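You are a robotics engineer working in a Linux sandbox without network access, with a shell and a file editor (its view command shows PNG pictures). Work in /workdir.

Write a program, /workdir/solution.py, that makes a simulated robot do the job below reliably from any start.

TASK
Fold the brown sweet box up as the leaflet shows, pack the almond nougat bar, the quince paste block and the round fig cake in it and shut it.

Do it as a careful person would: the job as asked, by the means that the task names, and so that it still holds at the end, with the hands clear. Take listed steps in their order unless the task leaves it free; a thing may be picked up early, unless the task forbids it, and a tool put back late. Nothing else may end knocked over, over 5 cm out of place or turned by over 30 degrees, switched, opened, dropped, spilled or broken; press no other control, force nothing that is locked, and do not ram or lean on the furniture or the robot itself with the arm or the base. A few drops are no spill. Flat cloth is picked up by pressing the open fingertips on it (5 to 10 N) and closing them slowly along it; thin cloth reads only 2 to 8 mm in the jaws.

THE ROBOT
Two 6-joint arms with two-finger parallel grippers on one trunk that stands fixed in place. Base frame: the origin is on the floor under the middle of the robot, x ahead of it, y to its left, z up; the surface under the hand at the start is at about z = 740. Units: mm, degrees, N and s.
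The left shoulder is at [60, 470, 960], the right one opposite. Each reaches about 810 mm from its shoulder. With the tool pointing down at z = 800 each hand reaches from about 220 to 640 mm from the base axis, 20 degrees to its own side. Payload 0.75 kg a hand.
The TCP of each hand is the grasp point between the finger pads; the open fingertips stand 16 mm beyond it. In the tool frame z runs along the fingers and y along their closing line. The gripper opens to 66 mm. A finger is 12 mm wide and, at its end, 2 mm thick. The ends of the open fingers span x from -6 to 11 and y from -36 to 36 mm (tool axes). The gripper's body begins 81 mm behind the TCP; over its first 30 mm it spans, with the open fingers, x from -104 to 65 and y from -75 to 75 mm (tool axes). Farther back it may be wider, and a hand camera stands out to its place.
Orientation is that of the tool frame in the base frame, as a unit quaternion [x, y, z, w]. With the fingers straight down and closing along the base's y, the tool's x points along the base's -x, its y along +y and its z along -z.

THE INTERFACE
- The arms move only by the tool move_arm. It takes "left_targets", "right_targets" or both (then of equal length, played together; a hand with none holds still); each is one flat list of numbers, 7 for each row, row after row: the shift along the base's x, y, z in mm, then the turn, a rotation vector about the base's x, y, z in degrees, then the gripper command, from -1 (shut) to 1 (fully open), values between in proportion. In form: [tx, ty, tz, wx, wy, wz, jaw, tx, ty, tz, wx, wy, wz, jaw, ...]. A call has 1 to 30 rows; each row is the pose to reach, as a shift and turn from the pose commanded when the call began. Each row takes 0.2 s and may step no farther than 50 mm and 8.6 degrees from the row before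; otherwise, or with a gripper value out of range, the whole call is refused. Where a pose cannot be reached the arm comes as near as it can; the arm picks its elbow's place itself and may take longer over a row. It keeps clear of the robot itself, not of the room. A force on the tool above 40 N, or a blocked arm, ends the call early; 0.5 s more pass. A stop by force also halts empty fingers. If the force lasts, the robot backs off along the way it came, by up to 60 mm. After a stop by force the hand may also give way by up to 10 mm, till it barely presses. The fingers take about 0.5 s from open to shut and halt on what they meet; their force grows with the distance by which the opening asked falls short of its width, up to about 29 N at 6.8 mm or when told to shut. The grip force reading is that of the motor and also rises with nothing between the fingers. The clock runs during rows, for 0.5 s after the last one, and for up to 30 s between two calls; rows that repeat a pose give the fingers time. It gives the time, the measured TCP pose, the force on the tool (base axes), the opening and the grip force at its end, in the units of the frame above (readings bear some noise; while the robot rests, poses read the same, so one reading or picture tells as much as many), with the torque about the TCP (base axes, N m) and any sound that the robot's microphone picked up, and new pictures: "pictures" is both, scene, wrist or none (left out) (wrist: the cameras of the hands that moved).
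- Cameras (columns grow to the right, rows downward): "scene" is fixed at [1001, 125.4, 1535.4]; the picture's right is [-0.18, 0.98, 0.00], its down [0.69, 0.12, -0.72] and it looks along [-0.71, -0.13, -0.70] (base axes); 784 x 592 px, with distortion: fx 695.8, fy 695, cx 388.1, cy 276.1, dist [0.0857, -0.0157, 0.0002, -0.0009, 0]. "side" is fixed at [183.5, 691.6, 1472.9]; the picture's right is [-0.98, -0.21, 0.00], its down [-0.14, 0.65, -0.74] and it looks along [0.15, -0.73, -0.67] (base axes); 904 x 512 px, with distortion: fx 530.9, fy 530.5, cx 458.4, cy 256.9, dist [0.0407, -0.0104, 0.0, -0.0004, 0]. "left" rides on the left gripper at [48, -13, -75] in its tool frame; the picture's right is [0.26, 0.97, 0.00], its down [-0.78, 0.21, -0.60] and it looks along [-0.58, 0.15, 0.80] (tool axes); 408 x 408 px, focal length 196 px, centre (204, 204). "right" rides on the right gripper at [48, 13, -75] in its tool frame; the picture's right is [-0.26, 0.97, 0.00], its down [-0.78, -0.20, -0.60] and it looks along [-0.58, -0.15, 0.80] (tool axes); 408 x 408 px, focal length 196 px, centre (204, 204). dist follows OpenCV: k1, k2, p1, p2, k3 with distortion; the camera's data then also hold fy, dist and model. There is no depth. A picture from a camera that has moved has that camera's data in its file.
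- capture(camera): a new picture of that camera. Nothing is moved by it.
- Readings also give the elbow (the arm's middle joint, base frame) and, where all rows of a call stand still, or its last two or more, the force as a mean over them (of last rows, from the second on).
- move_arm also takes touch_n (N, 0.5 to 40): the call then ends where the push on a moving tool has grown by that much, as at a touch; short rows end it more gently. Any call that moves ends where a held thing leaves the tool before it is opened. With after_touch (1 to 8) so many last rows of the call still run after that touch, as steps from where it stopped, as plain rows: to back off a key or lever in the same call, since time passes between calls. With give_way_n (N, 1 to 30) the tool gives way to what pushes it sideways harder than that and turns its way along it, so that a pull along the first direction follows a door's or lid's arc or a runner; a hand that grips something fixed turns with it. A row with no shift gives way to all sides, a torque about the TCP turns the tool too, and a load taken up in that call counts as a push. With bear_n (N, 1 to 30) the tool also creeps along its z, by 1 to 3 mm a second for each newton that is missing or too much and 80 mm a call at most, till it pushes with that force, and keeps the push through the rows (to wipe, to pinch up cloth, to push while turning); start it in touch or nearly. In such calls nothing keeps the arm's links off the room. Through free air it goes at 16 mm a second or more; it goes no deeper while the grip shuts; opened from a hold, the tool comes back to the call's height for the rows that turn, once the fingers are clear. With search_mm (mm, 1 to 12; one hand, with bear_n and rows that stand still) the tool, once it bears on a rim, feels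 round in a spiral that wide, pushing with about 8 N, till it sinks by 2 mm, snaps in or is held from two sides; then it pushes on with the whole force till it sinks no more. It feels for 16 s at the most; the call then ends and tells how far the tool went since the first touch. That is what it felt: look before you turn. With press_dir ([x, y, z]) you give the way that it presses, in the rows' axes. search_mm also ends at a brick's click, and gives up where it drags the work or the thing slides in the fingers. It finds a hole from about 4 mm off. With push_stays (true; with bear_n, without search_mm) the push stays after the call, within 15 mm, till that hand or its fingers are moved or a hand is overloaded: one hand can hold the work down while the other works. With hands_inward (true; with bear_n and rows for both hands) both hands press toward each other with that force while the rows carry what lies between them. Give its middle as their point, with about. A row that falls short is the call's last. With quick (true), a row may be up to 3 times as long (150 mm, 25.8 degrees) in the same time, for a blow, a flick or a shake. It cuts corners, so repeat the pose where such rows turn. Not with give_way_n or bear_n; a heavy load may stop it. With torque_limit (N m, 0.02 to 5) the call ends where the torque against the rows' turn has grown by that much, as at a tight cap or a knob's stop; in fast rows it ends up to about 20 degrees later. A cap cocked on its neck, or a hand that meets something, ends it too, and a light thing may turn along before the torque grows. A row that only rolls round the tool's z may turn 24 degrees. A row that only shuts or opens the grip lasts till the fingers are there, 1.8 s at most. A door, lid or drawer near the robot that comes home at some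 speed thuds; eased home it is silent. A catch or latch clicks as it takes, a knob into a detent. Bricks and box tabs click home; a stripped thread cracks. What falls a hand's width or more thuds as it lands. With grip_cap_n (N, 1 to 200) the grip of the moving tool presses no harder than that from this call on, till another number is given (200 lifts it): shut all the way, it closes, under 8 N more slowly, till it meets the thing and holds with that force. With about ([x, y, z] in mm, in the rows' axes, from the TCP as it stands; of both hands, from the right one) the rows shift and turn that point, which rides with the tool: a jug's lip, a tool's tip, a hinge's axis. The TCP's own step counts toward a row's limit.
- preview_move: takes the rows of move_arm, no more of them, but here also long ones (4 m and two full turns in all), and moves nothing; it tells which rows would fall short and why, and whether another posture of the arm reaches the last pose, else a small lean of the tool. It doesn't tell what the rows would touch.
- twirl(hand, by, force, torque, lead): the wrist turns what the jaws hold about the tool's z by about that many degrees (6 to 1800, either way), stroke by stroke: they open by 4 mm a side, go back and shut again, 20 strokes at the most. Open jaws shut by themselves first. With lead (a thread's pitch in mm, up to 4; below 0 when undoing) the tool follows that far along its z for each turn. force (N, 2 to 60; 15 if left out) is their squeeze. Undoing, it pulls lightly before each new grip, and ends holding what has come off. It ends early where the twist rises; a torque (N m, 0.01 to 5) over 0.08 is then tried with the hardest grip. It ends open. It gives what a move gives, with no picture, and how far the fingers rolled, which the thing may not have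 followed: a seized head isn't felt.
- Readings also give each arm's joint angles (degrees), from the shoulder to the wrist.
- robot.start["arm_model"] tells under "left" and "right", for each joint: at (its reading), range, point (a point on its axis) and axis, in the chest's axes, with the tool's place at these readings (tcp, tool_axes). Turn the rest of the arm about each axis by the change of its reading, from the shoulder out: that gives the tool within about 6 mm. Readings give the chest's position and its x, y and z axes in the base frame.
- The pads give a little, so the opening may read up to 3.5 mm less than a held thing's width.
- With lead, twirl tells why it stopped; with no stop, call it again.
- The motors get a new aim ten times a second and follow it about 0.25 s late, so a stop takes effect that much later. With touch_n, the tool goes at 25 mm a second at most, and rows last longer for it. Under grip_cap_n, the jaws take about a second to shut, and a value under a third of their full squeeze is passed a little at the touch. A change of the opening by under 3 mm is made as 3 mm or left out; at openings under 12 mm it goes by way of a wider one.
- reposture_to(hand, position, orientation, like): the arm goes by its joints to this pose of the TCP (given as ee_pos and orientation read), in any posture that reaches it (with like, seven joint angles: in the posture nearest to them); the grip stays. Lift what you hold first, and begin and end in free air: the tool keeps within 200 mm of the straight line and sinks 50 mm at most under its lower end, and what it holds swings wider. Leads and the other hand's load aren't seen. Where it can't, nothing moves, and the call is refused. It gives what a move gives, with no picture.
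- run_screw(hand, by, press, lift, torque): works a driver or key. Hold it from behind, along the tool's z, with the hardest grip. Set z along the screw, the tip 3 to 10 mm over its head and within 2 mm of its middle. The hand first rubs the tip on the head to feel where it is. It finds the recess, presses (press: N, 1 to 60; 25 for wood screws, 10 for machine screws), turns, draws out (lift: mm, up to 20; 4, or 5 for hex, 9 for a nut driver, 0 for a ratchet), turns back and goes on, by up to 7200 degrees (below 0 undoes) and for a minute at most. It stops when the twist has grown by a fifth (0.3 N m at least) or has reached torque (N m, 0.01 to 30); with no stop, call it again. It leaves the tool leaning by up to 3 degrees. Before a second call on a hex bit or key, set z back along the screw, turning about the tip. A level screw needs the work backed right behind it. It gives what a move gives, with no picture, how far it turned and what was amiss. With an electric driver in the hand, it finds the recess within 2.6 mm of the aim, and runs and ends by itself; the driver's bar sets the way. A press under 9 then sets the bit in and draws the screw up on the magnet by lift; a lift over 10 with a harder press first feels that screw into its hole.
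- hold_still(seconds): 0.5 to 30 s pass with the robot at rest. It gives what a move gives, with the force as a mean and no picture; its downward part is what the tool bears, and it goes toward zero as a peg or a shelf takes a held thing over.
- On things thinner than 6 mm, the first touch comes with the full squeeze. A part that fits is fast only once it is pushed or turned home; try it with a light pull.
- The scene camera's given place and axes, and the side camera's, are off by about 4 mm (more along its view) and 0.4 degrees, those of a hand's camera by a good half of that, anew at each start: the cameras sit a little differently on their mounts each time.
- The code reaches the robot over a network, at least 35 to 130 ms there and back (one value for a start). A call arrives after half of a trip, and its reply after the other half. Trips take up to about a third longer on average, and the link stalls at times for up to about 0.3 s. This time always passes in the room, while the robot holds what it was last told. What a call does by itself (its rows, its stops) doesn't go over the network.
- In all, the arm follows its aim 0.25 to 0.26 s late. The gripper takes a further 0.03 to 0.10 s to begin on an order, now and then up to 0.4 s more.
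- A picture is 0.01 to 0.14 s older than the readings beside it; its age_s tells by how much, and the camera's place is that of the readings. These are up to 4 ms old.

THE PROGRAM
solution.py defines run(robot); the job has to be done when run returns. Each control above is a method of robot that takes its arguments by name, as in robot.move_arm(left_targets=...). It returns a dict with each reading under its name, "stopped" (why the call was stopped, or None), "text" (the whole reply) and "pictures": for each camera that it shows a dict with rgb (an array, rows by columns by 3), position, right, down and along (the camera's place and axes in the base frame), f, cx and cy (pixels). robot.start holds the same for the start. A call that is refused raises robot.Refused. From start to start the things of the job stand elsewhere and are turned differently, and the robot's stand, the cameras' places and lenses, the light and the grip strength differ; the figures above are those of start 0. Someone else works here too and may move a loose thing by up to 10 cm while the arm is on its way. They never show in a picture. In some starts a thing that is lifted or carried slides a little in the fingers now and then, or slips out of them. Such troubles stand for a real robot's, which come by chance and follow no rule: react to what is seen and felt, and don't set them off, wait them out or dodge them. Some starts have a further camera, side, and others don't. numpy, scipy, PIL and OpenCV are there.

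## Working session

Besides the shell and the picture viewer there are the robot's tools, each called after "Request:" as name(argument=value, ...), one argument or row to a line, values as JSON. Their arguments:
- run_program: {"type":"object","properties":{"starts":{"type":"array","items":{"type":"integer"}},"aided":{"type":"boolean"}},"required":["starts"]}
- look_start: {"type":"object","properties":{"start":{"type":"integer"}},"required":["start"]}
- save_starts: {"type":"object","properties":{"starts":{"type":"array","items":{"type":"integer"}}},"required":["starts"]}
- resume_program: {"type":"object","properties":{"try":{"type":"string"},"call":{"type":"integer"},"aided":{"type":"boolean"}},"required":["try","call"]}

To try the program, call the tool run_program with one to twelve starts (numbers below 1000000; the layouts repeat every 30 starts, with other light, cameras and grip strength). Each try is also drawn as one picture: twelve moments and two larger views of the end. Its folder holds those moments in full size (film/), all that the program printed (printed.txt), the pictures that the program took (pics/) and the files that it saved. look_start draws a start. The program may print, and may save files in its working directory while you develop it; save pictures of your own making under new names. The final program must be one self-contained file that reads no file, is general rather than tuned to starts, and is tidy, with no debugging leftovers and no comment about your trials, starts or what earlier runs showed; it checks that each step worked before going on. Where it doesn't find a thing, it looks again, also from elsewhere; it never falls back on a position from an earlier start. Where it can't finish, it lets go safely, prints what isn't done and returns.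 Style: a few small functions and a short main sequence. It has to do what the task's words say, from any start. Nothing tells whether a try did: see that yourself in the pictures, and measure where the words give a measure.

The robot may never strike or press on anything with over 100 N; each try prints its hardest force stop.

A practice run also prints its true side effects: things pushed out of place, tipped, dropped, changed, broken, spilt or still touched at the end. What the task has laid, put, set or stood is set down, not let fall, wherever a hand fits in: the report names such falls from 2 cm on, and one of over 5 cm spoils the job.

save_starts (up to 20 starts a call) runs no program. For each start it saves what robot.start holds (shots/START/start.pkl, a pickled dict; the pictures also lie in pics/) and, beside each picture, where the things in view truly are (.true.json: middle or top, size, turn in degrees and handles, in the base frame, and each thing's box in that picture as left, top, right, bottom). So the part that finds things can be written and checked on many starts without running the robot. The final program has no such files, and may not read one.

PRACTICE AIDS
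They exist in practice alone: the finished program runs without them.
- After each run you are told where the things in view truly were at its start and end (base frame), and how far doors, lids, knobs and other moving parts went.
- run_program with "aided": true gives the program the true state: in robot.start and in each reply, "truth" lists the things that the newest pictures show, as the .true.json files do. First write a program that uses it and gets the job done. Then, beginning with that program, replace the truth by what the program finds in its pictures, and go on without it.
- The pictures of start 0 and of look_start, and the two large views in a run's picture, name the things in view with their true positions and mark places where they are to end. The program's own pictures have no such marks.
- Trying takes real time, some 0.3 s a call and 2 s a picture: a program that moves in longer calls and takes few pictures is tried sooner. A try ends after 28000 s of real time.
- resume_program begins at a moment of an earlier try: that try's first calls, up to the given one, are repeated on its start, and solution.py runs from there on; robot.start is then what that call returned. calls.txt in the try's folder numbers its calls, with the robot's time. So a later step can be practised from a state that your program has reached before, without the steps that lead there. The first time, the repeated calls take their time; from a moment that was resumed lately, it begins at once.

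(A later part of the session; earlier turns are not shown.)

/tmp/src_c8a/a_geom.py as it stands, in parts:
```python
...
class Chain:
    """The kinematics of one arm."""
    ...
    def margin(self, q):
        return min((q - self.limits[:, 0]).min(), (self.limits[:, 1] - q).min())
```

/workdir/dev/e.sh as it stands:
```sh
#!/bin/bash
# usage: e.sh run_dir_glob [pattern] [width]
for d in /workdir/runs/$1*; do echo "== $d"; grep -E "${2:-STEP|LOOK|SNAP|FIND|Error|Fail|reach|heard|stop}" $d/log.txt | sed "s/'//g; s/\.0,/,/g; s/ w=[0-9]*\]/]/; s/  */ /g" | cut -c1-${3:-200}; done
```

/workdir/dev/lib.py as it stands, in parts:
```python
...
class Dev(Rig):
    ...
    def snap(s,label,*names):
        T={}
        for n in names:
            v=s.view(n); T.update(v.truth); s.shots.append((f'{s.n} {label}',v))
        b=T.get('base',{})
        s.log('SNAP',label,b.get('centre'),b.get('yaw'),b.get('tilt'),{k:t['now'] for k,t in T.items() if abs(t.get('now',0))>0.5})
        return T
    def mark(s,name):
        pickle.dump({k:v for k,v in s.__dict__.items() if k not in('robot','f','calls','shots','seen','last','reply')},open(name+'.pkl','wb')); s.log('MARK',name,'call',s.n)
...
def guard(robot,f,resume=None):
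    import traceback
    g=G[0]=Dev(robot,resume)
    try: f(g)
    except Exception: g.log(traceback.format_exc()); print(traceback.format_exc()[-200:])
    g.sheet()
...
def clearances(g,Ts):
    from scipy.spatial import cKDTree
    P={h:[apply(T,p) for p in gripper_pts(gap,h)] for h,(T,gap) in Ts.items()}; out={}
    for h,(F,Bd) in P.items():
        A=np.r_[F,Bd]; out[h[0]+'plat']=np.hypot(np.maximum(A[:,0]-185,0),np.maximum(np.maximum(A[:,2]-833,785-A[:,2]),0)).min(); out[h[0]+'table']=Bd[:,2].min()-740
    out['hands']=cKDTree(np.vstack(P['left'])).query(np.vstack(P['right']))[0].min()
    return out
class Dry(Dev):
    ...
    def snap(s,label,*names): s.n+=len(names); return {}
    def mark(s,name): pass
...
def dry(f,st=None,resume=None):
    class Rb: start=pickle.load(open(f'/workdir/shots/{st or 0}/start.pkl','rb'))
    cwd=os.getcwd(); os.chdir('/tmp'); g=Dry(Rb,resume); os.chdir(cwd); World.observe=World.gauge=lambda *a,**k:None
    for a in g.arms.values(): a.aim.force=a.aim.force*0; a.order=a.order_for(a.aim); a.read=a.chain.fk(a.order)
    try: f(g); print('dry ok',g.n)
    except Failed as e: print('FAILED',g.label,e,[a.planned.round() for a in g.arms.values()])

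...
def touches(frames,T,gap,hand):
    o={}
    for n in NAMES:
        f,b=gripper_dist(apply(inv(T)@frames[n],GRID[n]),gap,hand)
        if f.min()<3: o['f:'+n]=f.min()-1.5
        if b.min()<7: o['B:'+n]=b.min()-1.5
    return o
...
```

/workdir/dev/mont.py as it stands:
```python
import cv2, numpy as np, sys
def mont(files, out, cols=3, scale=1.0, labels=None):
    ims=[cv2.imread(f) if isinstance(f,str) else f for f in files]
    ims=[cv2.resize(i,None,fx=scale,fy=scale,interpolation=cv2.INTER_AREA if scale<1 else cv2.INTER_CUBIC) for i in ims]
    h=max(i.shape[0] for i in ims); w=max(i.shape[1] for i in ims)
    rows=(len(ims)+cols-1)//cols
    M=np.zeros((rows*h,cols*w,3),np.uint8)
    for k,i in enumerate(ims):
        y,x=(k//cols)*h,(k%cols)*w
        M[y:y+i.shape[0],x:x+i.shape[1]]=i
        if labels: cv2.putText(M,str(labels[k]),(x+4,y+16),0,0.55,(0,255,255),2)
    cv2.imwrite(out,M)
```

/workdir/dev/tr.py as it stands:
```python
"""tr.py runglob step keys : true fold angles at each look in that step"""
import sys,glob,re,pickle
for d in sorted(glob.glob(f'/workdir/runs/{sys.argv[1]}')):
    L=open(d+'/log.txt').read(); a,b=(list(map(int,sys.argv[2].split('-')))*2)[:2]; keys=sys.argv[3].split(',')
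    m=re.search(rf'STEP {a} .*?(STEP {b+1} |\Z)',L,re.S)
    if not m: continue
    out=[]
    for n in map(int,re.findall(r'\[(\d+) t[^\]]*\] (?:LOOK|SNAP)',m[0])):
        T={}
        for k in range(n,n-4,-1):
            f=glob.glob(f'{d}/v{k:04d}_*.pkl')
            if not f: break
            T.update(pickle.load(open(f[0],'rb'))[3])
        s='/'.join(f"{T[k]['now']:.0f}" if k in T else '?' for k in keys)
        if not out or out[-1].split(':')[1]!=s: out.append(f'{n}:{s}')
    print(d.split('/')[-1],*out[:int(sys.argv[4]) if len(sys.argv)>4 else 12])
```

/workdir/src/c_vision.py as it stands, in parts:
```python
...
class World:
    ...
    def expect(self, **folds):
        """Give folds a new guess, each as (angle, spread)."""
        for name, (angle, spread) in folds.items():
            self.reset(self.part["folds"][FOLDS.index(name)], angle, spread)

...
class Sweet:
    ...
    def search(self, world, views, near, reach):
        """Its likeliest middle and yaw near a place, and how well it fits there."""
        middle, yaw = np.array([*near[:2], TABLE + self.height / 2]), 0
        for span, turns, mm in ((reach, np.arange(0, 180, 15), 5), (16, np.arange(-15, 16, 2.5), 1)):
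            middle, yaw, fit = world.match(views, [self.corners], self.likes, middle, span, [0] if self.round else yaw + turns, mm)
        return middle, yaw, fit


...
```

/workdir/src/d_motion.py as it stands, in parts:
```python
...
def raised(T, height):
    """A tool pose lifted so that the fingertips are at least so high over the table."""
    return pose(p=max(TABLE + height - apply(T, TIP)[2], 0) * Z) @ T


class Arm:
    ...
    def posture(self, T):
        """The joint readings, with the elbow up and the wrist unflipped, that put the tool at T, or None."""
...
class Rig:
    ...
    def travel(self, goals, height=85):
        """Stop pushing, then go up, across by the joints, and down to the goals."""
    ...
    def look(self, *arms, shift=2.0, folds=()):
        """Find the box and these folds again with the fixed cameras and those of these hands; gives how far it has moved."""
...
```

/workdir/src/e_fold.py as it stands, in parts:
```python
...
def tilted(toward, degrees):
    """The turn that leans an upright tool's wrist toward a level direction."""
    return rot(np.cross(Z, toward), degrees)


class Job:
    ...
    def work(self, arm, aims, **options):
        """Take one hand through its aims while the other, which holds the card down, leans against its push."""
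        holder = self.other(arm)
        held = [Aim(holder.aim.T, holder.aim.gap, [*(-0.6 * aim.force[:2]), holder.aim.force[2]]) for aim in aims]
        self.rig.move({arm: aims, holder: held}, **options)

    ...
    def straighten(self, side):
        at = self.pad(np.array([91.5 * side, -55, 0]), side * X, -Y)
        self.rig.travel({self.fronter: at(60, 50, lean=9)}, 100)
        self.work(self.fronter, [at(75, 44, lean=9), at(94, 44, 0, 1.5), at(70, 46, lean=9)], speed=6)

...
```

```bash
cd /workdir
bash dev/e.sh 051_ "Failed|Error|Refused" 190; for s in 15 23; do grep "SNAP down\|SNAP failed" runs/051_start$s/log.txt | sed "s/'//g" | cut -c1-220; done
```

```text
== /workdir/runs/051_start15
[242 t=471.9] Failed While rolling in the inner wall: the tabs did not click.
[281 t=549.4] Failed While rolling in the inner wall: the tabs did not click.
[320 t=627.7] Failed While rolling in the inner wall: the tabs did not click.
[359 t=705.8] Failed While rolling in the inner wall: the tabs did not click.
== /workdir/runs/051_start16
== /workdir/runs/051_start18
== /workdir/runs/051_start19
[74 t=95.5] Failed While setting the round fig cake aside: stopped in row 11 (left hand): the held thing left the tool; the commanded pose is now the measured one.
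== /workdir/runs/051_start20
[466 t=861.4] Failed While shutting the lid: the lid fold stands at 82 degrees.
[489 t=893.2] Failed While shutting the lid: the lid fold stands at 85 degrees.
[512 t=929.4] Failed While shutting the lid: the lid fold stands at 85 degrees.
[535 t=965.8] Failed While shutting the lid: the lid fold stands at 85 degrees.
== /workdir/runs/051_start21
[466 t=862.4] Failed While shutting the lid: the lid fold stands at 80 degrees.
[489 t=893.7] Failed While shutting the lid: the lid fold stands at 80 degrees.
[512 t=929.3] Failed While shutting the lid: the lid fold stands at 80 degrees.
[535 t=965.2] Failed While shutting the lid: the lid fold stands at 80 degrees.
== /workdir/runs/051_start22
[118 t=163.8] Failed While raising the far side wall: the sideR fold stands at 28 degrees.
== /workdir/runs/051_start23
[243 t=460.2] Failed While rolling in the inner wall: the tabs did not click.
[282 t=535.3] Failed While rolling in the inner wall: the tabs did not click.
[300 t=555.4] Failed While rolling in the inner wall: the box has moved.
[339 t=629.6] Failed While rolling in the inner wall: the tabs did not click.
== /workdir/runs/051_start24
[242 t=455.6] Failed While rolling in the inner wall: the tabs did not click.
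[450 t=818.3] Failed While packing the almond nougat bar: stopped in row 4 (right hand): the force on the tool passed its limit at 55 N (the readings are from after the stop); the commanded 
== /workdir/runs/051_start26
[237 t=458.4] Failed While rolling in the inner wall: the tabs did not click.
[444 t=834.7] Failed While packing the almond nougat bar: stopped in row 7 (right hand): the held thing left the tool; the commanded pose is now the measured one.
== /workdir/runs/051_start27
== /workdir/runs/051_start28
[235 t=454.8 w=633] SNAP down [393.0, 0.0, 741.0] 1.0 0 {front: 90.2, inner: 114.2, top: 65.7, earFR: 89.7, earFL: 89.7, earBR: 84.7, earBL: 83.2, sideR: 91.3, sideL: 91.3}
[244 t=471.9 w=658] SNAP failed [393.0, 0.0, 742.0] 1.0 0 {inner: 66.6, top: 41.2, front: 48.4, earBR: 84.5, earBL: 83.1, earFR: 88.1, earFL: 87.8, sideR: 91.1}
[274 t=532.2 w=752] SNAP down [393.0, -2.0, 741.0] 1.0 0 {front: 77.1, inner: 98.9, top: 25.0, earFR: 89.3, earFL: 89.3, earBR: 84.5, earBL: 83.1, sideR: 91.7, sideL: 91.6}
[283 t=549.4 w=783] SNAP failed [387.0, -10.0, 741.0] 0.0 0 {inner: 66.9, top: 29.4, front: 39.5, earBR: 84.3, earFR: 86.5, earBL: 82.9, earFL: 85.3, sideR: 90.1, sideL: 89.2}
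[313 t=609.6 w=879] SNAP down [387.0, -11.0, 741.0] 0.0 0 {front: 69.9, inner: 91.6, top: 29.1, earFL: 89.0, earFR: 89.0, earBR: 84.3, earBL: 82.9, sideL: 91.5, sideR: 91.4}
[322 t=627.7 w=915] SNAP failed [386.0, -12.0, 741.0] 0.0 0 {inner: 68.0, top: 28.4, front: 32.2, earBR: 84.2, earBL: 82.7, earFR: 80.3, earFL: 79.7, sideR: 86.7, sideL: 86.3}
[352 t=688.0 w=1011] SNAP down [387.0, -11.0, 741.0] 1.0 0 {front: 78.1, inner: 100.5, top: 24.2, earFL: 89.2, earFR: 89.3, earBR: 84.2, earBL: 82.7, sideL: 91.2, sideR: 91.8}
[361 t=705.8 w=1044] SNAP failed [381.0, -23.0, 741.0] 1.0 0 {inner: 69.8, top: 20.8, front: 36.4, earBR: 84.2, earFR: 86.5, earBL: 82.7, earFL: 85.9, sideR: 90.4, sideL: 89.9}
[236 t=443.7 w=623] SNAP down [400.0, 6.0, 741.0] 3.0 0 {front: 90.1, inner: 113.0, top: 66.9, earFL: 89.7, earFR: 89.7, earBR: 84.8, earBL: 84.3, sideL: 91.4, sideR: 91.4}
[245 t=460.2 w=647] SNAP failed [400.0, 5.0, 741.0] 3.0 0 {inner: 66.5, top: 41.4, front: 47.4, earBR: 84.7, earBL: 84.2, earFL: 87.9, earFR: 88.0, sideL: 91.0}
[275 t=518.0 w=732] SNAP down [396.0, 1.0, 741.0] 1.0 0 {front: 86.8, inner: 110.7, top: 34.0, earFL: 89.5, earBR: 84.8, earBL: 84.2, sideR: 91.6, sideL: 91.5}
[284 t=535.3 w=761] SNAP failed [387.0, -5.0, 741.0] -2.0 0 {inner: 72.4, top: 40.2, earFR: 88.0, front: 48.6, earBR: 84.3, earBL: 83.8, lid: 3.3, earFL: 87.8, sideR: 91.0}
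[302 t=555.4 w=790] SNAP failed [389.0, -6.0, 742.0] -2.0 0 {earBR: 84.3, earBL: 83.8, sideR: 91.0, sideL: 90.7, earFR: 87.9, earFL: 87.8}
[332 t=612.4 w=875] SNAP down [381.0, -9.0, 741.0] -4.0 0 {front: 86.2, inner: 112.0, top: 29.6, earFL: 89.5, earBR: 84.3, earBL: 83.8, lid: 2.3, sideR: 91.5, sideL: 91.5}
[341 t=629.6 w=910] SNAP failed [365.0, -18.0, 741.0] -8.0 0 {inner: 72.4, earFR: 87.4, earBR: 84.4, top: 38.1, earBL: 83.9, front: 42.2, lid: 3.5, earFL: 87.2, sideR: 90.7}
```

```bash
cd /workdir && cat > dev/t_in.py <<'E'
import sys,re,glob,ast
for d in sorted(glob.glob('/workdir/runs/'+sys.argv[1])):
    L=open(d+'/log.txt').read().split('\n'); on=False; out=[]
    for i,l in enumerate(L):
        if 'STEP 10' in l: on=True
        if 'STEP 11' in l: on=False
        if on and ('SNAP down' in l or 'SNAP top' in l):
            D=ast.literal_eval(l[l.index('{'):]); out.append(l.split()[4][0]+':'+'/'.join(f"{D.get(k,-1):.0f}" for k in('front','top','inner'))+(' s'+'/'.join(f"{D.get(k,-1):.1f}" for k in('sideL','sideR')) if 'down' in l else ''))
            if len(out)==1:
                W=[x for x in L[i-10:i] if 'tip' in x][::2]
                first=' '.join(re.sub(r' +',' ',re.search(r'miss \[(.*?)\]',x)[1]).strip().replace(' ',',')+' |' for x in W)
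                e=[x for x in L[:i] if 'LOOK' in x][-1]; e=re.search(r'err (\[.*?\])',e); e=e and e[1]
        if on and 'heard' in l: out.append('CLICK')
    if out: print(d[-11:],' '.join(out[:7]),'  ',first,e)
E
python dev/t_in.py '04[67]*'; python dev/t_in.py '051*'
```

```text
051_start15 d:90/66/114 s91.3/91.3 t:48/46/77 d:77/25/99 s91.6/91.7 t:34/30/68 d:70/29/92 s91.5/91.4 t:22/28/68 d:78/24/100 s91.2/91.8    0.6,-4.4,-2. | -1.2,0.7,-0.5 | 0.2,0.8,-2.3 | 0.1,1.1,-1.4 | -0.4,0.1,-1.6 | [-4.9  5.2  0.2]
051_start16 CLICK d:90/81/99 s90.0/91.4 t:90/84/95    0.6,-4.4,-2. | -1.2,0.7,-0.5 | 0.2,0.8,-2.3 | 0.1,1.1,-1.4 | -0.4,0.1,-1.6 | [-4.9  5.2  0.2]
051_start18 CLICK d:90/80/101 s89.9/91.4 t:90/90/90    0.6,-4.4,-2. | -1.2,0.7,-0.5 | 0.2,0.8,-2.3 | 0.1,1.1,-1.4 | -0.4,0.1,-1.6 | [-4.9  5.2  0.2]
051_start19 CLICK d:90/80/100 s90.0/91.4 t:90/89/90    0.6,-4.4,-2. | -1.2,0.7,-0.5 | 0.2,0.8,-2.3 | 0.1,1.1,-1.4 | -0.4,0.1,-1.6 | [-4.9  5.2  0.2]
051_start20 CLICK d:90/80/100 s90.0/91.4 t:90/90/89    0.6,-4.4,-2. | -1.2,0.7,-0.5 | 0.2,0.8,-2.3 | 0.1,1.1,-1.4 | -0.4,0.1,-1.6 | [-4.9  5.2  0.2]
051_start21 CLICK d:90/80/100 s89.9/91.3 t:90/90/90    0.6,-4.4,-2. | -1.2,0.7,-0.5 | 0.2,0.8,-2.3 | 0.1,1.1,-1.4 | -0.4,0.1,-1.6 | [-4.9  5.2  0.2]
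051_start22 CLICK d:90/81/100 s89.9/91.3 t:90/88/91    0.6,-4.4,-2. | -1.2,0.7,-0.5 | 0.2,0.8,-2.3 | 0.1,1.1,-1.4 | -0.4,0.1,-1.6 | [-4.9  5.2  0.2]
051_start23 d:90/67/113 s91.4/91.4 t:47/46/76 d:87/34/111 s91.5/91.6 t:48/40/82 d:86/30/112 s91.5/91.5 t:41/41/83    0.8,-5.9,-2. | -2.2,1.1,0.9 | -1.2,-0.,-2.8 | -1.2,-0.1,-2.6 | -1.1,-0.7,-1.4 | [-2.2 -1.2 -0.2]
051_start24 d:89/96/64 s90.0/91.4 t:38/75/49 CLICK d:90/80/100 s89.7/91.4 t:90/89/90    2.6,-4.6,-2.2 | 0.8,1.9,3.4 | 0.8,3.5,8. | 0.9,3.5,8. | 2.1,5.5,7.5 | [-4.7  1.6 -0. ]
051_start26 d:89/74/97 s89.9/91.4 t:49/58/63 d:90/77/104 s89.4/91.4 CLICK t:90/89/90    1.9,-3.4,-1.9 | 1.2,1.9,4.2 | 2.4,0.5,8.7 | 2.5,0.5,8.8 | 3.6,1.3,4.2 | [3.2 2.7 0.2]
051_start27 CLICK d:90/81/100 s90.6/91.4 t:90/90/90    1.9,-3.4,-1.9 | 1.2,1.9,4.2 | 2.4,0.5,8.7 | 2.5,0.5,8.8 | 3.6,1.3,4.2 | [3.2 2.7 0.2]
051_start28 CLICK d:90/81/100 s89.9/91.4 t:90/90/89    1.9,-3.4,-1.9 | 1.2,1.9,4.2 | 2.4,0.5,8.7 | 2.5,0.5,8.8 | 3.6,1.3,4.2 | [3.2 2.7 0.2]Traceback (most recent call last):
  File "/workdir/dev/t_in.py", line 14, in <module>
    if out: print(d[-11:],' '.join(out[:7]),'  ',first,e)
                                                 ^^^^^
NameError: name 'first' is not defined. Did you mean: 'list'?
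```

```bash
cd /workdir && sed -i "s/if len(out)==1:/if len([o for o in out if o!='CLICK'])==1:/" dev/t_in.py && python dev/t_in.py '04[67]*' | cut -c1-200; python dev/t_in.py '051*' | sed 's/ t:.*   / /' | cut -c1-200; for s in 15 16 23 24 26 27; do grep -B14 "SNAP down" runs/051_start$s/log.txt | grep LOOK | head -1 | cut -c1-200; done; python dev/tr.py '051_start*' 10 front,sideL,sideR,earFL,earFR 2>&1 | cut -c1-170 | head -40
```

```text
/046_start0 CLICK d:90/81/99 s89.9/90.0    0.9,-4.6,-2.1 | -1.1,0.7,2. | 0.1,-0.7,6.1 | 0.2,-0.7,5.7 | -0.8,-0.8,-1.7 | [-1.2 -1.1 -0.4]
046_start25 CLICK d:90/81/99 s90.2/90.3    1.7,-5.8,-1.5 | 0.8,2.7,3.8 | 1.5,-1.3,6.8 | 1.8,-1.1,6.4 | 2.8,-1.3,2.1 | [ 0.3 -2.1 -0.1]
046_start29 CLICK d:90/81/100 s90.4/90.1    3.5,-7.1,-0.5 | -1.1,2.9,2.2 | -0.,0.8,4.2 | 0.,0.8,4.2 | 0.1,0.6,-0.9 | [-1.9 -4.4 -0.2]
/046_start3 CLICK d:90/81/100 s90.0/90.1    1.9,-5.,-2.1 | -0.5,1.8,2.2 | 1.4,-1.2,6.4 | 1.4,-1.2,6. | 2.1,-1.7,0.5 | [4.2 0.9 0. ]
/046_start4 CLICK d:90/80/100 s89.9/90.1    1.,-5.,-1.5 | 0.1,1.6,2.1 | 1.6,-1.2,5.7 | 1.6,-1.3,5.3 | 2.,-1.4,0.3 | [-0.4  4.4  0.3]
/046_start9 CLICK d:90/81/99 s89.2/90.3    -3.,-5.9,-1.6 | 0.3,1.8,1.8 | -1.4,0.,6.1 | -1.4,0.,5.9 | -0.3,-0.5,-0.8 | [ 1.2  0.7 -0.1]
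/047_start1 CLICK d:90/81/99 s90.2/90.0    2.2,-6.3,-1. | -1.3,1.8,3.1 | 1.3,-1.3,8.6 | 1.3,-1.3,8.2 | 1.,-1.3,-0.8 | [-3.9 -2.2 -0.4]
047_start10 CLICK d:90/80/100 s89.9/89.5    0.,-4.3,-1.2 | -0.5,1.3,3.4 | -0.,-0.7,-2.2 | 0.1,-0.7,-1.8 | 0.4,-1.2,1.6 | [-1.   5.9  0.3]
047_start11 CLICK d:90/81/99 s89.9/89.8    1.,-4.8,-2.6 | 0.9,0.3,2.5 | 2.1,-1.5,5.3 | 2.2,-1.5,5.1 | 2.5,-1.5,-0.3 | [ 0.9 -1.6 -0.7]
047_start12 CLICK d:90/80/100 s89.9/89.9    2.8,-5.,-1.2 | 0.7,1.1,1.2 | 0.7,-0.8,-1.3 | 0.7,-0.8,-1.3 | 0.8,-1.,1.3 | [0.9 3.9 0.6]
047_start13 CLICK d:90/80/100 s89.9/90.2    2.6,-7.3,-2.2 | -0.3,1.6,2.4 | 0.6,-0.,-1.3 | 0.7,0.1,-0.3 | 0.9,-0.1,4.6 | [-9.3  4.5 -0.1]
047_start19 d:90/61/119 s88.0/88.0 d:88/50/106 s89.8/89.8    2.8,-6.1,-2.3 | -1.8,2.1,2.7 | -1.4,-0.,-3.7 | -1.4,0.2,-2.4 | -1.7,-0.9,-3.2 | [3.8 0.4 0. ]
047_start25 CLICK d:90/81/100 s89.9/90.1    -0.1,-4.9,-2. | -0.6,0.6,1.1 | 0.2,-1.1,5. | 0.3,-1.2,4.6 | 0.8,-1.1,0.8 | [ 1.  -2.6 -0. ]
/047_start5 d:90/78/102 s90.0/89.7 CLICK d:90/80/101 s90.7/88.8 d:90/80/100 s91.4/90.4 d:90/81/100 s91.4/91.1    2.3,-5.4,-1.9 | -3.1,1.7,-1.2 | -2.,0.2,-3.7 | -2.,0.2,-3.7 | -2.3,-0.2,-1.1 | [-4.4  0
/047_start6 CLICK d:90/80/100 s89.9/90.1    3.2,-4.6,-1.9 | -1.1,2.,1.6 | 1.2,-0.5,4.2 | 1.2,-0.6,3.9 | 1.2,-0.7,-0.7 | [-5.7  2.  -0.1]
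/047_start7 CLICK d:90/80/100 s90.0/90.1    0.9,-4.3,-2.4 | 0.9,0.7,1.7 | 1.8,-1.1,4.2 | 1.7,-1.2,4.2 | 2.4,-1.4,1.4 | [1.9 3.1 0. ]
/047_start8 CLICK d:90/80/100 s89.9/89.9    2.2,-5.1,-1.9 | 0.3,0.8,2.3 | 1.4,-0.4,-0.6 | 1.2,-0.4,-0.2 | 1.8,-0.9,1. | [-4.3  2.9 -0.3]
051_start15 d:90/66/114 s91.3/91.3 0.6,-4.4,-2. | -1.2,0.7,-0.5 | 0.2,0.8,-2.3 | 0.1,1.1,-1.4 | -0.4,0.1,-1.6 | [-4.9  5.2  0.2]
051_start16 CLICK d:90/81/99 s90.0/91.4 0.1]
051_start18 CLICK d:90/80/101 s89.9/91.4 2.4 -0.2]
051_start19 CLICK d:90/80/100 s90.0/91.4 3.9,-4.6,-1.9 | 0.1,0.8,1.3 | 1.4,-0.6,4.9 | 1.4,-0.5,4.5 | 0.9,-0.6,-2.2 | [3.1 1.  0.1]
051_start20 CLICK d:90/80/100 s90.0/91.4 1.9,-6.4,-1.9 | -0.8,0.2,2.5 | 0.4,-1.1,5. | 0.5,-1.,4.7 | 0.6,-1.,-0.1 | [-0.9 -0.6 -0.3]
051_start21 CLICK d:90/80/100 s89.9/91.3 1.2,-4.9,-1.4 | 0.3,1.2,1.7 | 0.9,-1.2,-1.4 | 0.5,-0.8,-0.4 | 0.8,-1.3,0.9 | [0.9 4.2 0.2]
051_start22 CLICK d:90/81/100 s89.9/91.3 3.9,-5.7,-1.6 | 0.3,1.4,1.6 | 0.8,-0.3,5.7 | 0.9,-0.3,5.7 | 1.3,-0.5,0.1 | [-2.3  0.5 -0.2]
051_start23 d:90/67/113 s91.4/91.4 0.8,-5.9,-2. | -2.2,1.1,0.9 | -1.2,-0.,-2.8 | -1.2,-0.1,-2.6 | -1.1,-0.7,-1.4 | [-2.2 -1.2 -0.2]
051_start24 d:89/96/64 s90.0/91.4 2.6,-4.6,-2.2 | 0.8,1.9,3.4 | 0.8,3.5,8. | 0.9,3.5,8. | 2.1,5.5,7.5 | [-4.7  1.6 -0. ]
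051_start26 d:89/74/97 s89.9/91.4 1.9,-3.4,-1.9 | 1.2,1.9,4.2 | 2.4,0.5,8.7 | 2.5,0.5,8.8 | 3.6,1.3,4.2 | [3.2 2.7 0.2]
051_start27 CLICK d:90/81/100 s90.6/91.4 2.6,-6.,-1.9 | -0.1,0.5,2.2 | 0.2,-0.8,4.1 | 0.3,-0.7,4. | 1.1,-0.8,0.3 | [-5.5 -1.1 -0.3]
051_start28 CLICK d:90/81/100 s89.9/91.4 2.2  0.1]
[229 t=433.6 w=600] LOOK box [388.5   4.9   1.4] err [-4.9  5.2  0.2] earFR=78/88.5 earBR=80/84.7 earFL=76/88.4
[238 t=436.0 w=593] LOOK box [399.1   5.3   3.5] err [-3.   2.   0.1] earFR=75/88.5 earBR=80/85.2 earFL=78/85.9 earBL=72/84.9
[230 t=423.3 w=590] LOOK box [397.8   4.3   2.5] err [-2.2 -1.2 -0.2] earFR=75/88.5 earFL=78/88.5
[229 t=417.9 w=575] LOOK box [397.1   1.8   3. ] err [-4.7  1.6 -0. ] earFR=73/88.5 earFL=78/86.2
[224 t=420.2 w=591] LOOK box [399.2   3.    3.2] err [3.2 2.7 0.2] earFR=77/88.5 earFL=73/86.4
[231 t=426.7 w=574] LOOK box [398.2   2.2   3.3] err [-5.5 -1.1 -0.3] earFR=72/88.5 earFL=73/88.3
051_start15 229:47/?/?/88/88 235:90/91/91/90/90 241:48/91/91/88/88 244:48/?/91/88/88 252:48/?/?/88/? 256:?/91/91/?/88 260:?/91/91/88/88 268:48/?/?/88/88 274:77/92/92/89/8
051_start16 238:47/?/?/86/88 244:90/90/91/90/90
051_start18 251:48/?/?/87/88 257:90/90/91/90/90
051_start19 227:47/?/?/86/88 233:90/90/91/90/90
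051_start20 238:47/?/?/88/88 244:90/90/91/90/90
051_start21 245:47/?/?/87/88 251:90/90/91/90/90
051_start22 270:47/?/?/87/88 276:90/90/91/90/90
051_start23 230:48/?/?/88/88 236:90/91/91/90/90 242:47/91/91/88/88 245:47/91/?/88/88 253:47/?/?/88/? 257:?/91/91/88/88 269:47/?/92/88/88 275:87/92/92/90/? 281:48/?/91/89/
051_start24 229:48/?/?/86/88 235:89/90/91/90/90 241:38/91/91/88/88 244:45/88/91/85/88 252:44/?/?/85/88 256:?/88/91/85/88 268:44/?/92/86/88 274:90/90/91/90/90
051_start26 224:47/?/?/86/88 230:89/90/91/90/90 236:49/91/91/88/88 239:49/?/91/87/88 247:49/?/?/87/? 251:?/89/91/?/88 255:?/89/91/87/88 263:49/?/?/87/88 269:90/89/91/90/9
051_start27 231:47/?/?/88/88 237:90/91/91/90/90
051_start28 252:47/?/?/87/88 258:90/90/91/90/90
```

```bash
cd /workdir && for s in 15 23 24 26; do grep "MARK s9" runs/051_start$s/log.txt; done; grep -h "SNAP pressed" runs/051_start*/log.txt | grep -o "'top': [0-9.]*" | tr '\n' ' '; grep -B12 -m1 "SNAP down" runs/051_start24/log.txt | grep " r " | cut -c1-150;  grep -B12 -m1 "SNAP down" runs/051_start26/log.txt | grep " r " | cut -c1-150; grep -B12 -m1 "SNAP down" runs/051_start15/log.txt | grep " r " | cut -c1-150
cat >> dev/lib.py <<'E'
def which(robot,pattern):
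    """the checkpoint whose arm readings match robot.start"""
    best=None
    for f in glob.glob('/workdir/runs/'+pattern):
        A=pickle.load(open(f,'rb'))['arms']; d=sum(np.abs(A[h].q-np.array(robot.start[h+'_joint angles'])[Chain.JOINTS]).sum() for h in HANDS)
        if best is None or d<best[0]: best=d,f
    return best[1]
E
cat > solution.py <<'E'
import sys; sys.path.insert(0,'/workdir/dev')
from lib import *
def f(g):
    j=Job(g,g.packer.table); arm=j.fronter
    def at(y, z, lean, gap, push=(0, 0)):
        return j.aim([0, y, z], tilted(-Y, lean) @ DOWN, gap, (0, *push), TIP + gap / 2 * Y)
    for side in (1,-1): j.straighten(side)
    way = [at(-205, 62, 35, 54), at(-150, 75, 35, 54), at(-120, 92, 35, 54), at(-99, 98, 35, 54, (3, 0)), at(-78, 96, 35, 54, (3, -1)), at(-61, 86, 35, 54, (2, -2))]
    g.travel({arm: way[0]}, 125); g.look(arm); j.work(arm, way[1:], speed=6)
    j.work(arm, [at(-52, 72, 32, 56, (1, -3)), at(-49, 55, 25, 55, (0, -4))], speed=4); g.snap('a',arm.hand); g.mark('over')
    j.work(arm, [at(-50, 38, 17, 51, (0, -4)), at(-57, 22, 8, 43, (0, -4))], speed=4); g.snap('b',arm.hand)
    j.work(arm, [at(-66, 11, -3, 37, (0, -4)), at(-72, 8, -14, 39, (-3, -3)), at(-72, 13, -14, 39, (-4, 1))], speed=4); g.snap('c',arm.hand)
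    for a in (at(-76, 15, -14, 28), at(-82, 17, -14, 21), at(-88, 19, -13, 12)):
        j.work(arm,[a],speed=1); g.snap('p',arm.hand)
    j.work(arm,[Aim(at(-88, 19, -13, 16).T,0)],rest=3,grip_cap_n=7); g.snap('cap',arm.hand)
    j.work(arm,[Aim(at(-88, 17, -4, 12).T,0)],speed=1); g.snap('up',arm.hand)
    j.work(arm,[Aim(at(-88, 6, -4, 12).T,0,-10*Z)],speed=2,rest=2); g.snap('down',arm.hand)
def run(robot): guard(robot, f, which(robot,'051_*/s9.pkl'))
E
```

```text
[221 t=413.4 w=569] MARK s9 call 221
[222 t=403.5 w=562] MARK s9 call 222
[221 t=398.4 w=548] MARK s9 call 221
[216 t=400.4 w=562] MARK s9 call 216
'top': 83.9 'top': 89.3 'top': 88.5 'top': 89.5 'top': 89.1 'top': 87.9 'top': 88.8 'top': 88.5 'top': 89.3 'top': 89.6 [226 t=417.9 w=572]   r 26 tip [   0.7 -227.4   46.7] miss [ 0.7 -0.3  0.1] w 55.0 0.2 F [0.9 0.7 0.5] q5 25  
[230 t=425.1 w=584]   r 29 tip [  4.3 -87.3  68.3] miss [ 2.6 -4.6 -2.2] w 54.5 0.0 F [-3.1 -6.9  3.1] q5 38  
[231 t=430.8 w=594]   r 25 tip [  0.8 -89.   21.1] miss [0.8 1.9 3.4] w 39.2 0.9 F [ 1.3  4.5 -1.4] q5 37  
[232 t=434.4 w=600]   r 15 tip [  0.8 -89.5  25. ] miss [0.8 3.5 8. ] w 18.2 18.8 F [0.7 1.6 3.9] q5 57  
[233 t=436.0 w=603]   r 5 tip [  0.9 -89.5  25. ] miss [0.9 3.5 8. ] w 18.5 7.5 F [1.6 1.9 4.8] q5 57  
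[234 t=438.6 w=607]   r 10 tip [  2.1 -87.5  13.5] miss [2.1 5.5 7.5] w 22.5 7.1 F [ 0.6  1.4 15.2] q5 56  
[221 t=420.2 w=587]   r 26 tip [   0.8 -228.5   46.4] miss [ 0.8 -1.4 -0.1] w 53.2 0.0 F [ 0.4 -0.5  2. ] q5 28  
[225 t=427.7 w=601]   r 29 tip [  1.9 -86.5  68.6] miss [ 1.9 -3.4 -1.9] w 52.8 0.1 F [-4.  -7.6  2.8] q5 41  
[226 t=433.3 w=611]   r 25 tip [  1.2 -89.   21.9] miss [1.2 1.9 4.2] w 38.8 1.3 F [ 2.1  6.4 -1.5] q5 41  
[227 t=437.0 w=618]   r 15 tip [  2.4 -92.5  25.7] miss [2.4 0.5 8.7] w 13.0 15.4 F [-0.3 -0.2  5.9] q5 61  
[228 t=438.6 w=620]   r 5 tip [  2.5 -92.5  25.8] miss [2.5 0.5 8.8] w 13.5 7.0 F [-0.5  0.   6.8] q5 61  
[229 t=441.3 w=625]   r 10 tip [  3.6 -91.7  10.2] miss [3.6 1.3 4.2] w 15.8 6.9 F [ 1.2  1.  10.3] q5 60  
[226 t=433.6 w=596]   r 26 tip [  -0.1 -227.    46.7] miss [-0.1  0.1  0.2] w 54.0 0.0 F [ 0.8 -0.2  0.8] q5 26  
[230 t=441.1 w=610]   r 29 tip [  2.4 -87.1  68.5] miss [ 0.6 -4.4 -2. ] w 53.3 0.1 F [-4.9 -6.7  3.2] q5 38  
[231 t=446.8 w=618]   r 25 tip [ -1.2 -90.2  17.2] miss [-1.2  0.7 -0.5] w 38.9 1.5 F [ 0.6  3.8 -3.1] q5 37  
[232 t=450.5 w=625]   r 15 tip [  0.2 -92.2  14.7] miss [ 0.2  0.8 -2.3] w 8.5 28.9 F [ 5.5  6.5 -5. ] q5 59  
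[233 t=452.1 w=628]   r 5 tip [  0.1 -91.9  15.6] miss [ 0.1  1.1 -1.4] w 9.2 7.6 F [ 5.4  5.4 -4.1] q5 59  
[234 t=454.8 w=632]   r 10 tip [ -0.4 -92.9   4.4] miss [-0.4  0.1 -1.6] w 8.9 7.0 F [0.4 1.8 9.8] q5 57  
```

Request:
resume_program(
  try="051_start15",
  call=221,
  aided=true,
)

```text
start 15: the program ran to its end; ended at 450 s after 16 calls; force stops 0; side effects: sweet box front is still touched; sweet box inner is still touched; sweet box back is still touched; picture: runs/052_start15/film.png
truly, at the start (base frame, mm): brown sweet box middle [432.0, -50.0, 741.0], turned 25.0 degrees; almond nougat bar middle [422.0, -521.0, 750.0], turned 8.0 degrees; brown sweet box inside top [431.0, -48.0, 743.0], turned 25.0 degrees; quince paste block middle [643.0, -291.0, 751.0], turned 7.0 degrees; round fig cake middle [301.0, 453.0, 751.0], turned 123.0 degrees; brown sweet box back wall middle [380.0, 62.0, 741.0], turned to -0.0 degrees (shut 90.0, open 0.0); brown sweet box left back ear middle [273.0, 11.0, 741.0], turned to 0.0 degrees (shut 90.0, open 0.0); brown sweet box lid middle [329.0, 168.0, 741.0], turned to 0.0 degrees (shut 90.0, open 0.0); brown sweet box left front ear middle [378.0, -211.0, 741.0], turned to -0.0 degrees (shut 90.0, open 0.0); brown sweet box right back ear middle [487.0, 111.0, 741.0], turned to 0.0 degrees (shut 90.0, open 0.0); brown sweet box left lid wing middle [230.0, 126.0, 741.0], turned to 0.0 degrees (shut 90.0, open 0.0); brown sweet box left side middle [325.0, -100.0, 741.0], turned to 0.0 degrees (shut 90.0, open 0.0); brown sweet box inner wall middle [510.0, -215.0, 741.0], turned to -0.0 degrees (shut 90.0, open 0.0); brown sweet box right lid wing middle [425.0, 218.0, 741.0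], turned to 0.0 degrees (shut 90.0, open 0.0); brown sweet box wall top middle [497.0, -188.0, 741.0], turned to -0.0 degrees (shut 90.0, open 0.0); brown sweet box right side middle [539.0, 0.0, 741.0], turned to 0.0 degrees (shut 90.0, open 0.0)
truly, at the end (base frame, mm): brown sweet box middle [393.0, 0.0, 741.0], turned 1.0 degrees; almond nougat bar middle [422.0, -521.0, 750.0], turned 8.0 degrees; brown sweet box inside top [393.0, 1.0, 743.0], turned 1.0 degrees; quince paste block middle [596.0, -432.0, 751.0], turned 7.0 degrees; round fig cake middle [301.0, 453.0, 751.0], turned 123.0 degrees; brown sweet box inner wall middle [395.0, -80.0, 770.0], turned to 67.4 degrees (shut 90.0, open 0.0); brown sweet box front wall middle [396.0, -97.0, 768.0], turned to 90.1 degrees (shut 90.0, open 0.0); brown sweet box wall top middle [396.0, -93.0, 794.0], turned to 90.0 degrees (shut 90.0, open 0.0); brown sweet box back wall middle [391.0, 123.0, 741.0], turned to -0.0 degrees (shut 90.0, open 0.0); brown sweet box right front ear middle [457.0, -92.0, 767.0], turned to 89.7 degrees (shut 90.0, open 0.0); brown sweet box left front ear middle [334.0, -95.0, 767.0], turned to 89.7 degrees (shut 90.0, open 0.0); brown sweet box right back ear middle [453.0, 97.0, 767.0], turned to 84.7 degrees (shut 90.0, open 0.0); brown sweet box left back ear middle [329.0, 95.0, 767.0], turned to 83.2 degrees (shut 90.0, open 0.0); brown sweet box lid middle [388.0, 241.0, 742.0], turned to 0.1 degrees (shut 90.0, open 0.0); brown sweet box right side middle [484.0, 2.0, 768.0], turned to 91.3 degrees (shut 90.0, open 0.0); brown sweet box left side middle [303.0, -2.0, 768.0], turned to 91.2 degrees (shut 90.0, open 0.0)
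truly, parts that move: brown sweet box back wall turns from 90 (shut) to 0 (open) degrees: -0 at the start, -0.3 to 2.3 on the way, -0 at the end; brown sweet box left back ear turns from 90 (shut) to 0 (open) degrees: 0 at the start, -62.9 to 145.8 on the way, 83.2 at the end; brown sweet box lid turns from 90 (shut) to 0 (open) degrees: 0 at the start, 0 to 0.2 on the way, 0.1 at the end; brown sweet box left front ear turns from 90 (shut) to 0 (open) degrees: -0 at the start, -62.9 to 135.9 on the way, 89.7 at the end; brown sweet box right back ear turns from 90 (shut) to 0 (open) degrees: 0 at the start, -71.8 to 148.4 on the way, 84.7 at the end; brown sweet box left lid wing turns from 90 (shut) to 0 (open) degrees: 0 at the start, 0 to 0 on the way, 0 at the end; brown sweet box left side turns from 90 (shut) to 0 (open) degrees: 0 at the start, 0 to 156.2 on the way, 91.2 at the end; brown sweet box inner wall turns from 90 (shut) to 0 (open) degrees: -0 at the start, -0 to 67.4 on the way, 67.4 at the end
^^^^
  File "/workdir/src/d_motion.py", line 145, in send
    raise Failed(trouble)
lib.Failed: stopped in row 3 (right hand): the held thing left the tool; the commanded pose is now the measured one
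```

Request:
resume_program(
  try="051_start24",
  call=221,
  aided=true,
)

```text
start 24: the program ran to its end; ended at 431 s after 12 calls; force stops 0; side effects: sweet box front is still touched; sweet box inner is still touched; sweet box back is still touched; picture: runs/053_start24/film.png
truly, at the start (base frame, mm): brown sweet box middle [420.0, -120.0, 741.0], turned 16.0 degrees; almond nougat bar middle [293.0, -434.0, 750.0], turned -43.0 degrees; brown sweet box inside top [419.0, -119.0, 743.0], turned 16.0 degrees; quince paste block middle [531.0, -468.0, 751.0], turned -63.0 degrees; round fig cake middle [497.0, 317.0, 751.0], turned -134.0 degrees; brown sweet box back wall middle [385.0, -2.0, 741.0], turned to -0.0 degrees (shut 90.0, open 0.0); brown sweet box left back ear middle [272.0, -36.0, 741.0], turned to 0.0 degrees (shut 90.0, open 0.0); brown sweet box lid middle [351.0, 111.0, 741.0], turned to 0.0 degrees (shut 90.0, open 0.0); brown sweet box left lid wing middle [247.0, 84.0, 741.0], turned to 0.0 degrees (shut 90.0, open 0.0); brown sweet box right back ear middle [498.0, 31.0, 741.0], turned to 0.0 degrees (shut 90.0, open 0.0); brown sweet box right lid wing middle [454.0, 145.0, 741.0], turned to 0.0 degrees (shut 90.0, open 0.0); brown sweet box left side middle [306.0, -154.0, 741.0], turned to 0.0 degrees (shut 90.0, open 0.0); brown sweet box left front ear middle [341.0, -271.0, 741.0], turned to -0.0 degrees (shut 90.0, open 0.0); brown sweet box right side middle [533.0, -87.0, 741.0], turned to 0.0 degrees (shut 90.0, open 0.0); brown sweet box lid flap middle [319.0, 220.0, 741.0], turned to -0.0 degrees (shut 90.0, open 0.0); brown sweet box wall top middle [463.0, -267.0, 741.0], turned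 to -0.0 degrees (shut 90.0, open 0.0)
truly, at the end (base frame, mm): brown sweet box middle [402.0, 0.0, 741.0], turned 3.0 degrees; almond nougat bar middle [293.0, -434.0, 750.0], turned -43.0 degrees; brown sweet box inside top [402.0, 2.0, 743.0], turned 3.0 degrees; quince paste block middle [531.0, -468.0, 751.0], turned -63.0 degrees; round fig cake middle [523.0, 386.0, 751.0], turned -134.0 degrees; brown sweet box inner wall middle [406.0, -70.0, 777.0], turned to 33.6 degrees (shut 90.0, open 0.0); brown sweet box front wall middle [407.0, -97.0, 768.0], turned to 89.7 degrees (shut 90.0, open 0.0); brown sweet box wall top middle [407.0, -93.0, 794.0], turned to 97.5 degrees (shut 90.0, open 0.0); brown sweet box back wall middle [395.0, 123.0, 741.0], turned to -0.0 degrees (shut 90.0, open 0.0); brown sweet box right front ear middle [468.0, -90.0, 767.0], turned to 89.6 degrees (shut 90.0, open 0.0); brown sweet box left front ear middle [345.0, -97.0, 768.0], turned to 89.6 degrees (shut 90.0, open 0.0); brown sweet box right back ear middle [458.0, 100.0, 767.0], turned to 83.9 degrees (shut 90.0, open 0.0); brown sweet box left back ear middle [335.0, 91.0, 768.0], turned to 87.0 degrees (shut 90.0, open 0.0); brown sweet box lid middle [389.0, 241.0, 742.0], turned to 0.0 degrees (shut 90.0, open 0.0); brown sweet box right side middle [493.0, 5.0, 768.0], turned to 91.4 degrees (shut 90.0, open 0.0); brown sweet box left side middle [310.0, -5.0, 768.0], turned to 90.0 degrees (shut 90.0, open 0.0)
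truly, parts that move: brown sweet box back wall turns from 90 (shut) to 0 (open) degrees: -0 at the start, -0.2 to 6.3 on the way, -0 at the end; brown sweet box left back ear turns from 90 (shut) to 0 (open) degrees: 0 at the start, -53.9 to 152.8 on the way, 87 at the end; brown sweet box lid turns from 90 (shut) to 0 (open) degrees: 0 at the start, 0 to 0.2 on the way, 0 at the end; brown sweet box left lid wing turns from 90 (shut) to 0 (open) degrees: 0 at the start, 0 to 0.1 on the way, 0.1 at the end; brown sweet box right back ear turns from 90 (shut) to 0 (open) degrees: 0 at the start, -70.7 to 147.3 on the way, 83.9 at the end; brown sweet box right lid wing turns from 90 (shut) to 0 (open) degrees: 0 at the start, 0 to 0.1 on the way, 0.1 at the end; brown sweet box left side turns from 90 (shut) to 0 (open) degrees: 0 at the start, 0 to 153.4 on the way, 90 at the end; brown sweet box left front ear turns from 90 (shut) to 0 (open) degrees: -0 at the start, -53.9 to 133.5 on the way, 89.6 at the end
^^^^
  File "/workdir/src/d_motion.py", line 145, in send
    raise Failed(trouble)
lib.Failed: stopped in row 8 (right hand): the held thing left the tool; the commanded pose is now the measured one
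```

```bash
cd /workdir && cat > dev/l.sh <<'E'
#!/bin/bash
# l.sh run [skip] : fronter rows + short snaps
grep -v "\]   l " /workdir/runs/$1/log.txt | grep "^\[" | tail -n +${2:-1} | sed "s/'//g; s/ t=[0-9.]* w=[0-9]*\]/]/; s/  */ /g; s/ear[FB][LR]: [0-9.]*,*//g; s/side[LR]: [0-9.]*,*//g; s/  */ /g" | cut -c1-${3:-150}
E
bash dev/l.sh 052_start15 7; bash dev/l.sh 053_start24 7
```

```text
[230] r 29 tip [ 2.5 -86.9 67.8] miss [ 0.4 -4.1 -2.7] w 53.3 0.0 F [-4.6 -7.7 3.2] q5 38 
[231] r 9 tip [ 3.5 -77.8 43.3] miss [ 3.5 -3.9 -0.1] w 56.2 0.0 F [-3. -4.8 6.5] q5 37 
[232] SNAP a [393.0, 0.0, 741.0] 1.0 0 {top: 68.7, inner: 24.1, front: 90.3, }
[232] MARK over call 232
[233] r 8 tip [ 0.6 -77.8 19.7] miss [0.6 0.5 0.7] w 41.4 1.5 F [-1.6 -2.6 4.4] q5 40 
[234] SNAP b [393.0, 0.0, 741.0] 1.0 0 {inner: 38.3, front: 88.2, top: 97.0, }
[235] r 8 tip [ -0.4 -89.2 18.4] miss [-0.4 1.7 0.7] w 40.0 1.3 F [ 0.7 3.9 -1.5] q5 55 
[236] SNAP c [393.0, 0.0, 741.0] 1.0 0 {inner: 57.8, front: 88.7, top: 96.9, }
[237] r 3 tip [ 0.3 -87.6 22.7] miss [0. 0. 0.] w 28.9 2.4 F [0.8 1.7 1.4] q5 78 stopped in row 3 (right hand): the held thing left the tool; the comm
[237] Traceback (most recent call last):
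[230] r 29 tip [ 4.2 -87.3 69.1] miss [ 2.4 -4.7 -1.4] w 54.5 0.1 F [-4.7 -7.2 2.4] q5 38 
[231] r 9 tip [ 4.3 -78.9 43.8] miss [ 4.3 -5. 0.4] w 55.0 0.1 F [-3.1 -5.3 5.7] q5 37 
[232] SNAP a [402.0, 0.0, 741.0] 3.0 0 {top: 70.1, inner: 19.5, front: 90.2, }
[232] MARK over call 232
[233] r 8 tip [ -0.4 -77.3 19.3] miss [0. 0. 0.] w 43.0 2.2 F [-1.8 -1.1 3.1] q5 40 stopped in row 8 (right hand): the held thing left the tool; the c
[233] Traceback (most recent call last):
```

```bash
cd /workdir && cat > dev/t_rim.py <<'E'
import sys; sys.path.insert(0,'/workdir/dev')
from lib import *
def f(g):
    j=Job(g,g.packer.table); w=g.world
    w.expect(front=(90,1),top=(80,1),inner=(100,1))
    F=j.aim([0,-88,20],DOWN,10,on=TIP+5*Y); H=j.lidder; out=[]
    for x,tilt,az,roll in product((-75,-60,60,75),(25,35,45,55),range(-60,61,20),range(0,360,30)):
        R=rot(Z,az)@tilted(Y,tilt)@DOWN@rot(Z,roll); a=j.aim([x,-92,55],R,0)
        q=H.posture(a.T); q2=H.posture(raised(a.T,100))
        if q is None or q2 is None or min(H.chain.margin(q),H.chain.margin(q2))<6 or q[4]<15: continue
        c=clearances(g,{j.fronter.hand:(F.T,10),H.hand:(a.T,0)})
        if c['hands']<20: continue
        t={k:round(v) for k,v in touches(w.frames,a.T,0,H.hand).items() if k[0]=='B'}
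        if not t: out.append((round(c['hands']),x,tilt,az,roll,round(c[H.hand[0]+'plat']),round(c[H.hand[0]+'table']),round(H.chain.margin(q)),q.round().tolist()))
    print('now',H.q.round(),w['box'])
    for o in sorted(out,reverse=True)[:40]: print(o)
dry(f,15,'/workdir/runs/051_start15/s9.pkl')
E
python dev/t_rim.py
```

```text
now [ 36.  34. 106.  38.  28.  99.] [389.9   5.3 741.6  -0.1   0.1   1.7]
(35, -75, 55, 60, 240, 0, 29, 23, [78.0, 47.0, 84.0, -81.0, 37.0, -34.0])
(35, -75, 55, 60, 150, 0, 48, 23, [78.0, 47.0, 84.0, -80.0, 37.0, 55.0])
(34, -75, 55, 60, 330, 0, 40, 23, [78.0, 47.0, 85.0, -82.0, 37.0, -123.0])
(30, -75, 55, 60, 270, 0, 25, 23, [78.0, 47.0, 85.0, -81.0, 37.0, -64.0])
(30, -75, 55, 60, 60, 12, 65, 23, [78.0, 47.0, 85.0, -81.0, 37.0, 145.0])
(30, -75, 45, 60, 240, 0, 55, 24, [76.0, 46.0, 80.0, -59.0, 35.0, -56.0])
(29, -75, 55, 60, 300, 0, 29, 23, [78.0, 47.0, 85.0, -82.0, 37.0, -93.0])
(29, -75, 55, 60, 210, 0, 40, 23, [78.0, 47.0, 84.0, -81.0, 37.0, -4.0])
(29, -75, 55, 60, 180, 0, 47, 23, [78.0, 47.0, 84.0, -80.0, 37.0, 25.0])
(29, -75, 55, 40, 240, 0, 29, 28, [72.0, 42.0, 96.0, -115.0, 20.0, -16.0])
(28, -75, 45, 60, 150, 0, 68, 24, [76.0, 46.0, 79.0, -58.0, 35.0, 32.0])
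(27, -75, 55, 60, 0, 0, 47, 21, [78.0, 47.0, 85.0, -82.0, 37.0, -154.0])
(27, -75, 55, 40, 330, 6, 40, 28, [71.0, 42.0, 96.0, -116.0, 20.0, -105.0])
(27, -75, 55, 40, 150, 0, 48, 28, [72.0, 42.0, 95.0, -114.0, 20.0, 72.0])
(27, -75, 45, 60, 330, 0, 62, 25, [76.0, 45.0, 81.0, -59.0, 34.0, -146.0])
(26, -75, 55, 60, 120, 0, 56, 23, [78.0, 47.0, 84.0, -80.0, 37.0, 85.0])
(25, -75, 55, 40, 210, 0, 40, 28, [72.0, 42.0, 95.0, -115.0, 20.0, 14.0])
(24, -75, 55, 60, 90, 13, 59, 23, [78.0, 47.0, 84.0, -80.0, 37.0, 115.0])
(23, -75, 55, 40, 120, 5, 56, 28, [72.0, 42.0, 95.0, -114.0, 19.0, 102.0])
(23, -75, 45, 60, 210, 0, 62, 24, [76.0, 46.0, 79.0, -58.0, 35.0, -27.0])
(23, -75, 45, 60, 60, 21, 83, 24, [75.0, 46.0, 80.0, -58.0, 35.0, 123.0])
(23, -75, 35, 60, 240, 0, 81, 23, [74.0, 47.0, 73.0, -36.0, 39.0, -79.0])
(22, -60, 55, 60, 240, 0, 29, 22, [76.0, 48.0, 84.0, -81.0, 36.0, -35.0])
(22, -75, 55, 40, 270, 0, 25, 28, [72.0, 42.0, 96.0, -116.0, 20.0, -45.0])
(22, -75, 55, 40, 60, 23, 64, 12, [71.0, 42.0, 95.0, -115.0, 19.0, 163.0])
(22, -75, 45, 60, 300, 0, 55, 24, [76.0, 46.0, 80.0, -59.0, 35.0, -116.0])
(22, -75, 45, 60, 270, 0, 52, 24, [76.0, 46.0, 80.0, -59.0, 35.0, -86.0])
(21, -60, 55, 60, 330, 8, 40, 23, [76.0, 47.0, 84.0, -82.0, 36.0, -124.0])
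(21, -60, 55, 60, 150, 5, 48, 23, [76.0, 47.0, 83.0, -81.0, 36.0, 54.0])
(21, -75, 45, 60, 180, 0, 68, 24, [76.0, 46.0, 79.0, -58.0, 35.0, 3.0])
(20, -75, 55, 40, 180, 7, 47, 28, [72.0, 42.0, 95.0, -114.0, 20.0, 43.0])
dry ok 221
```

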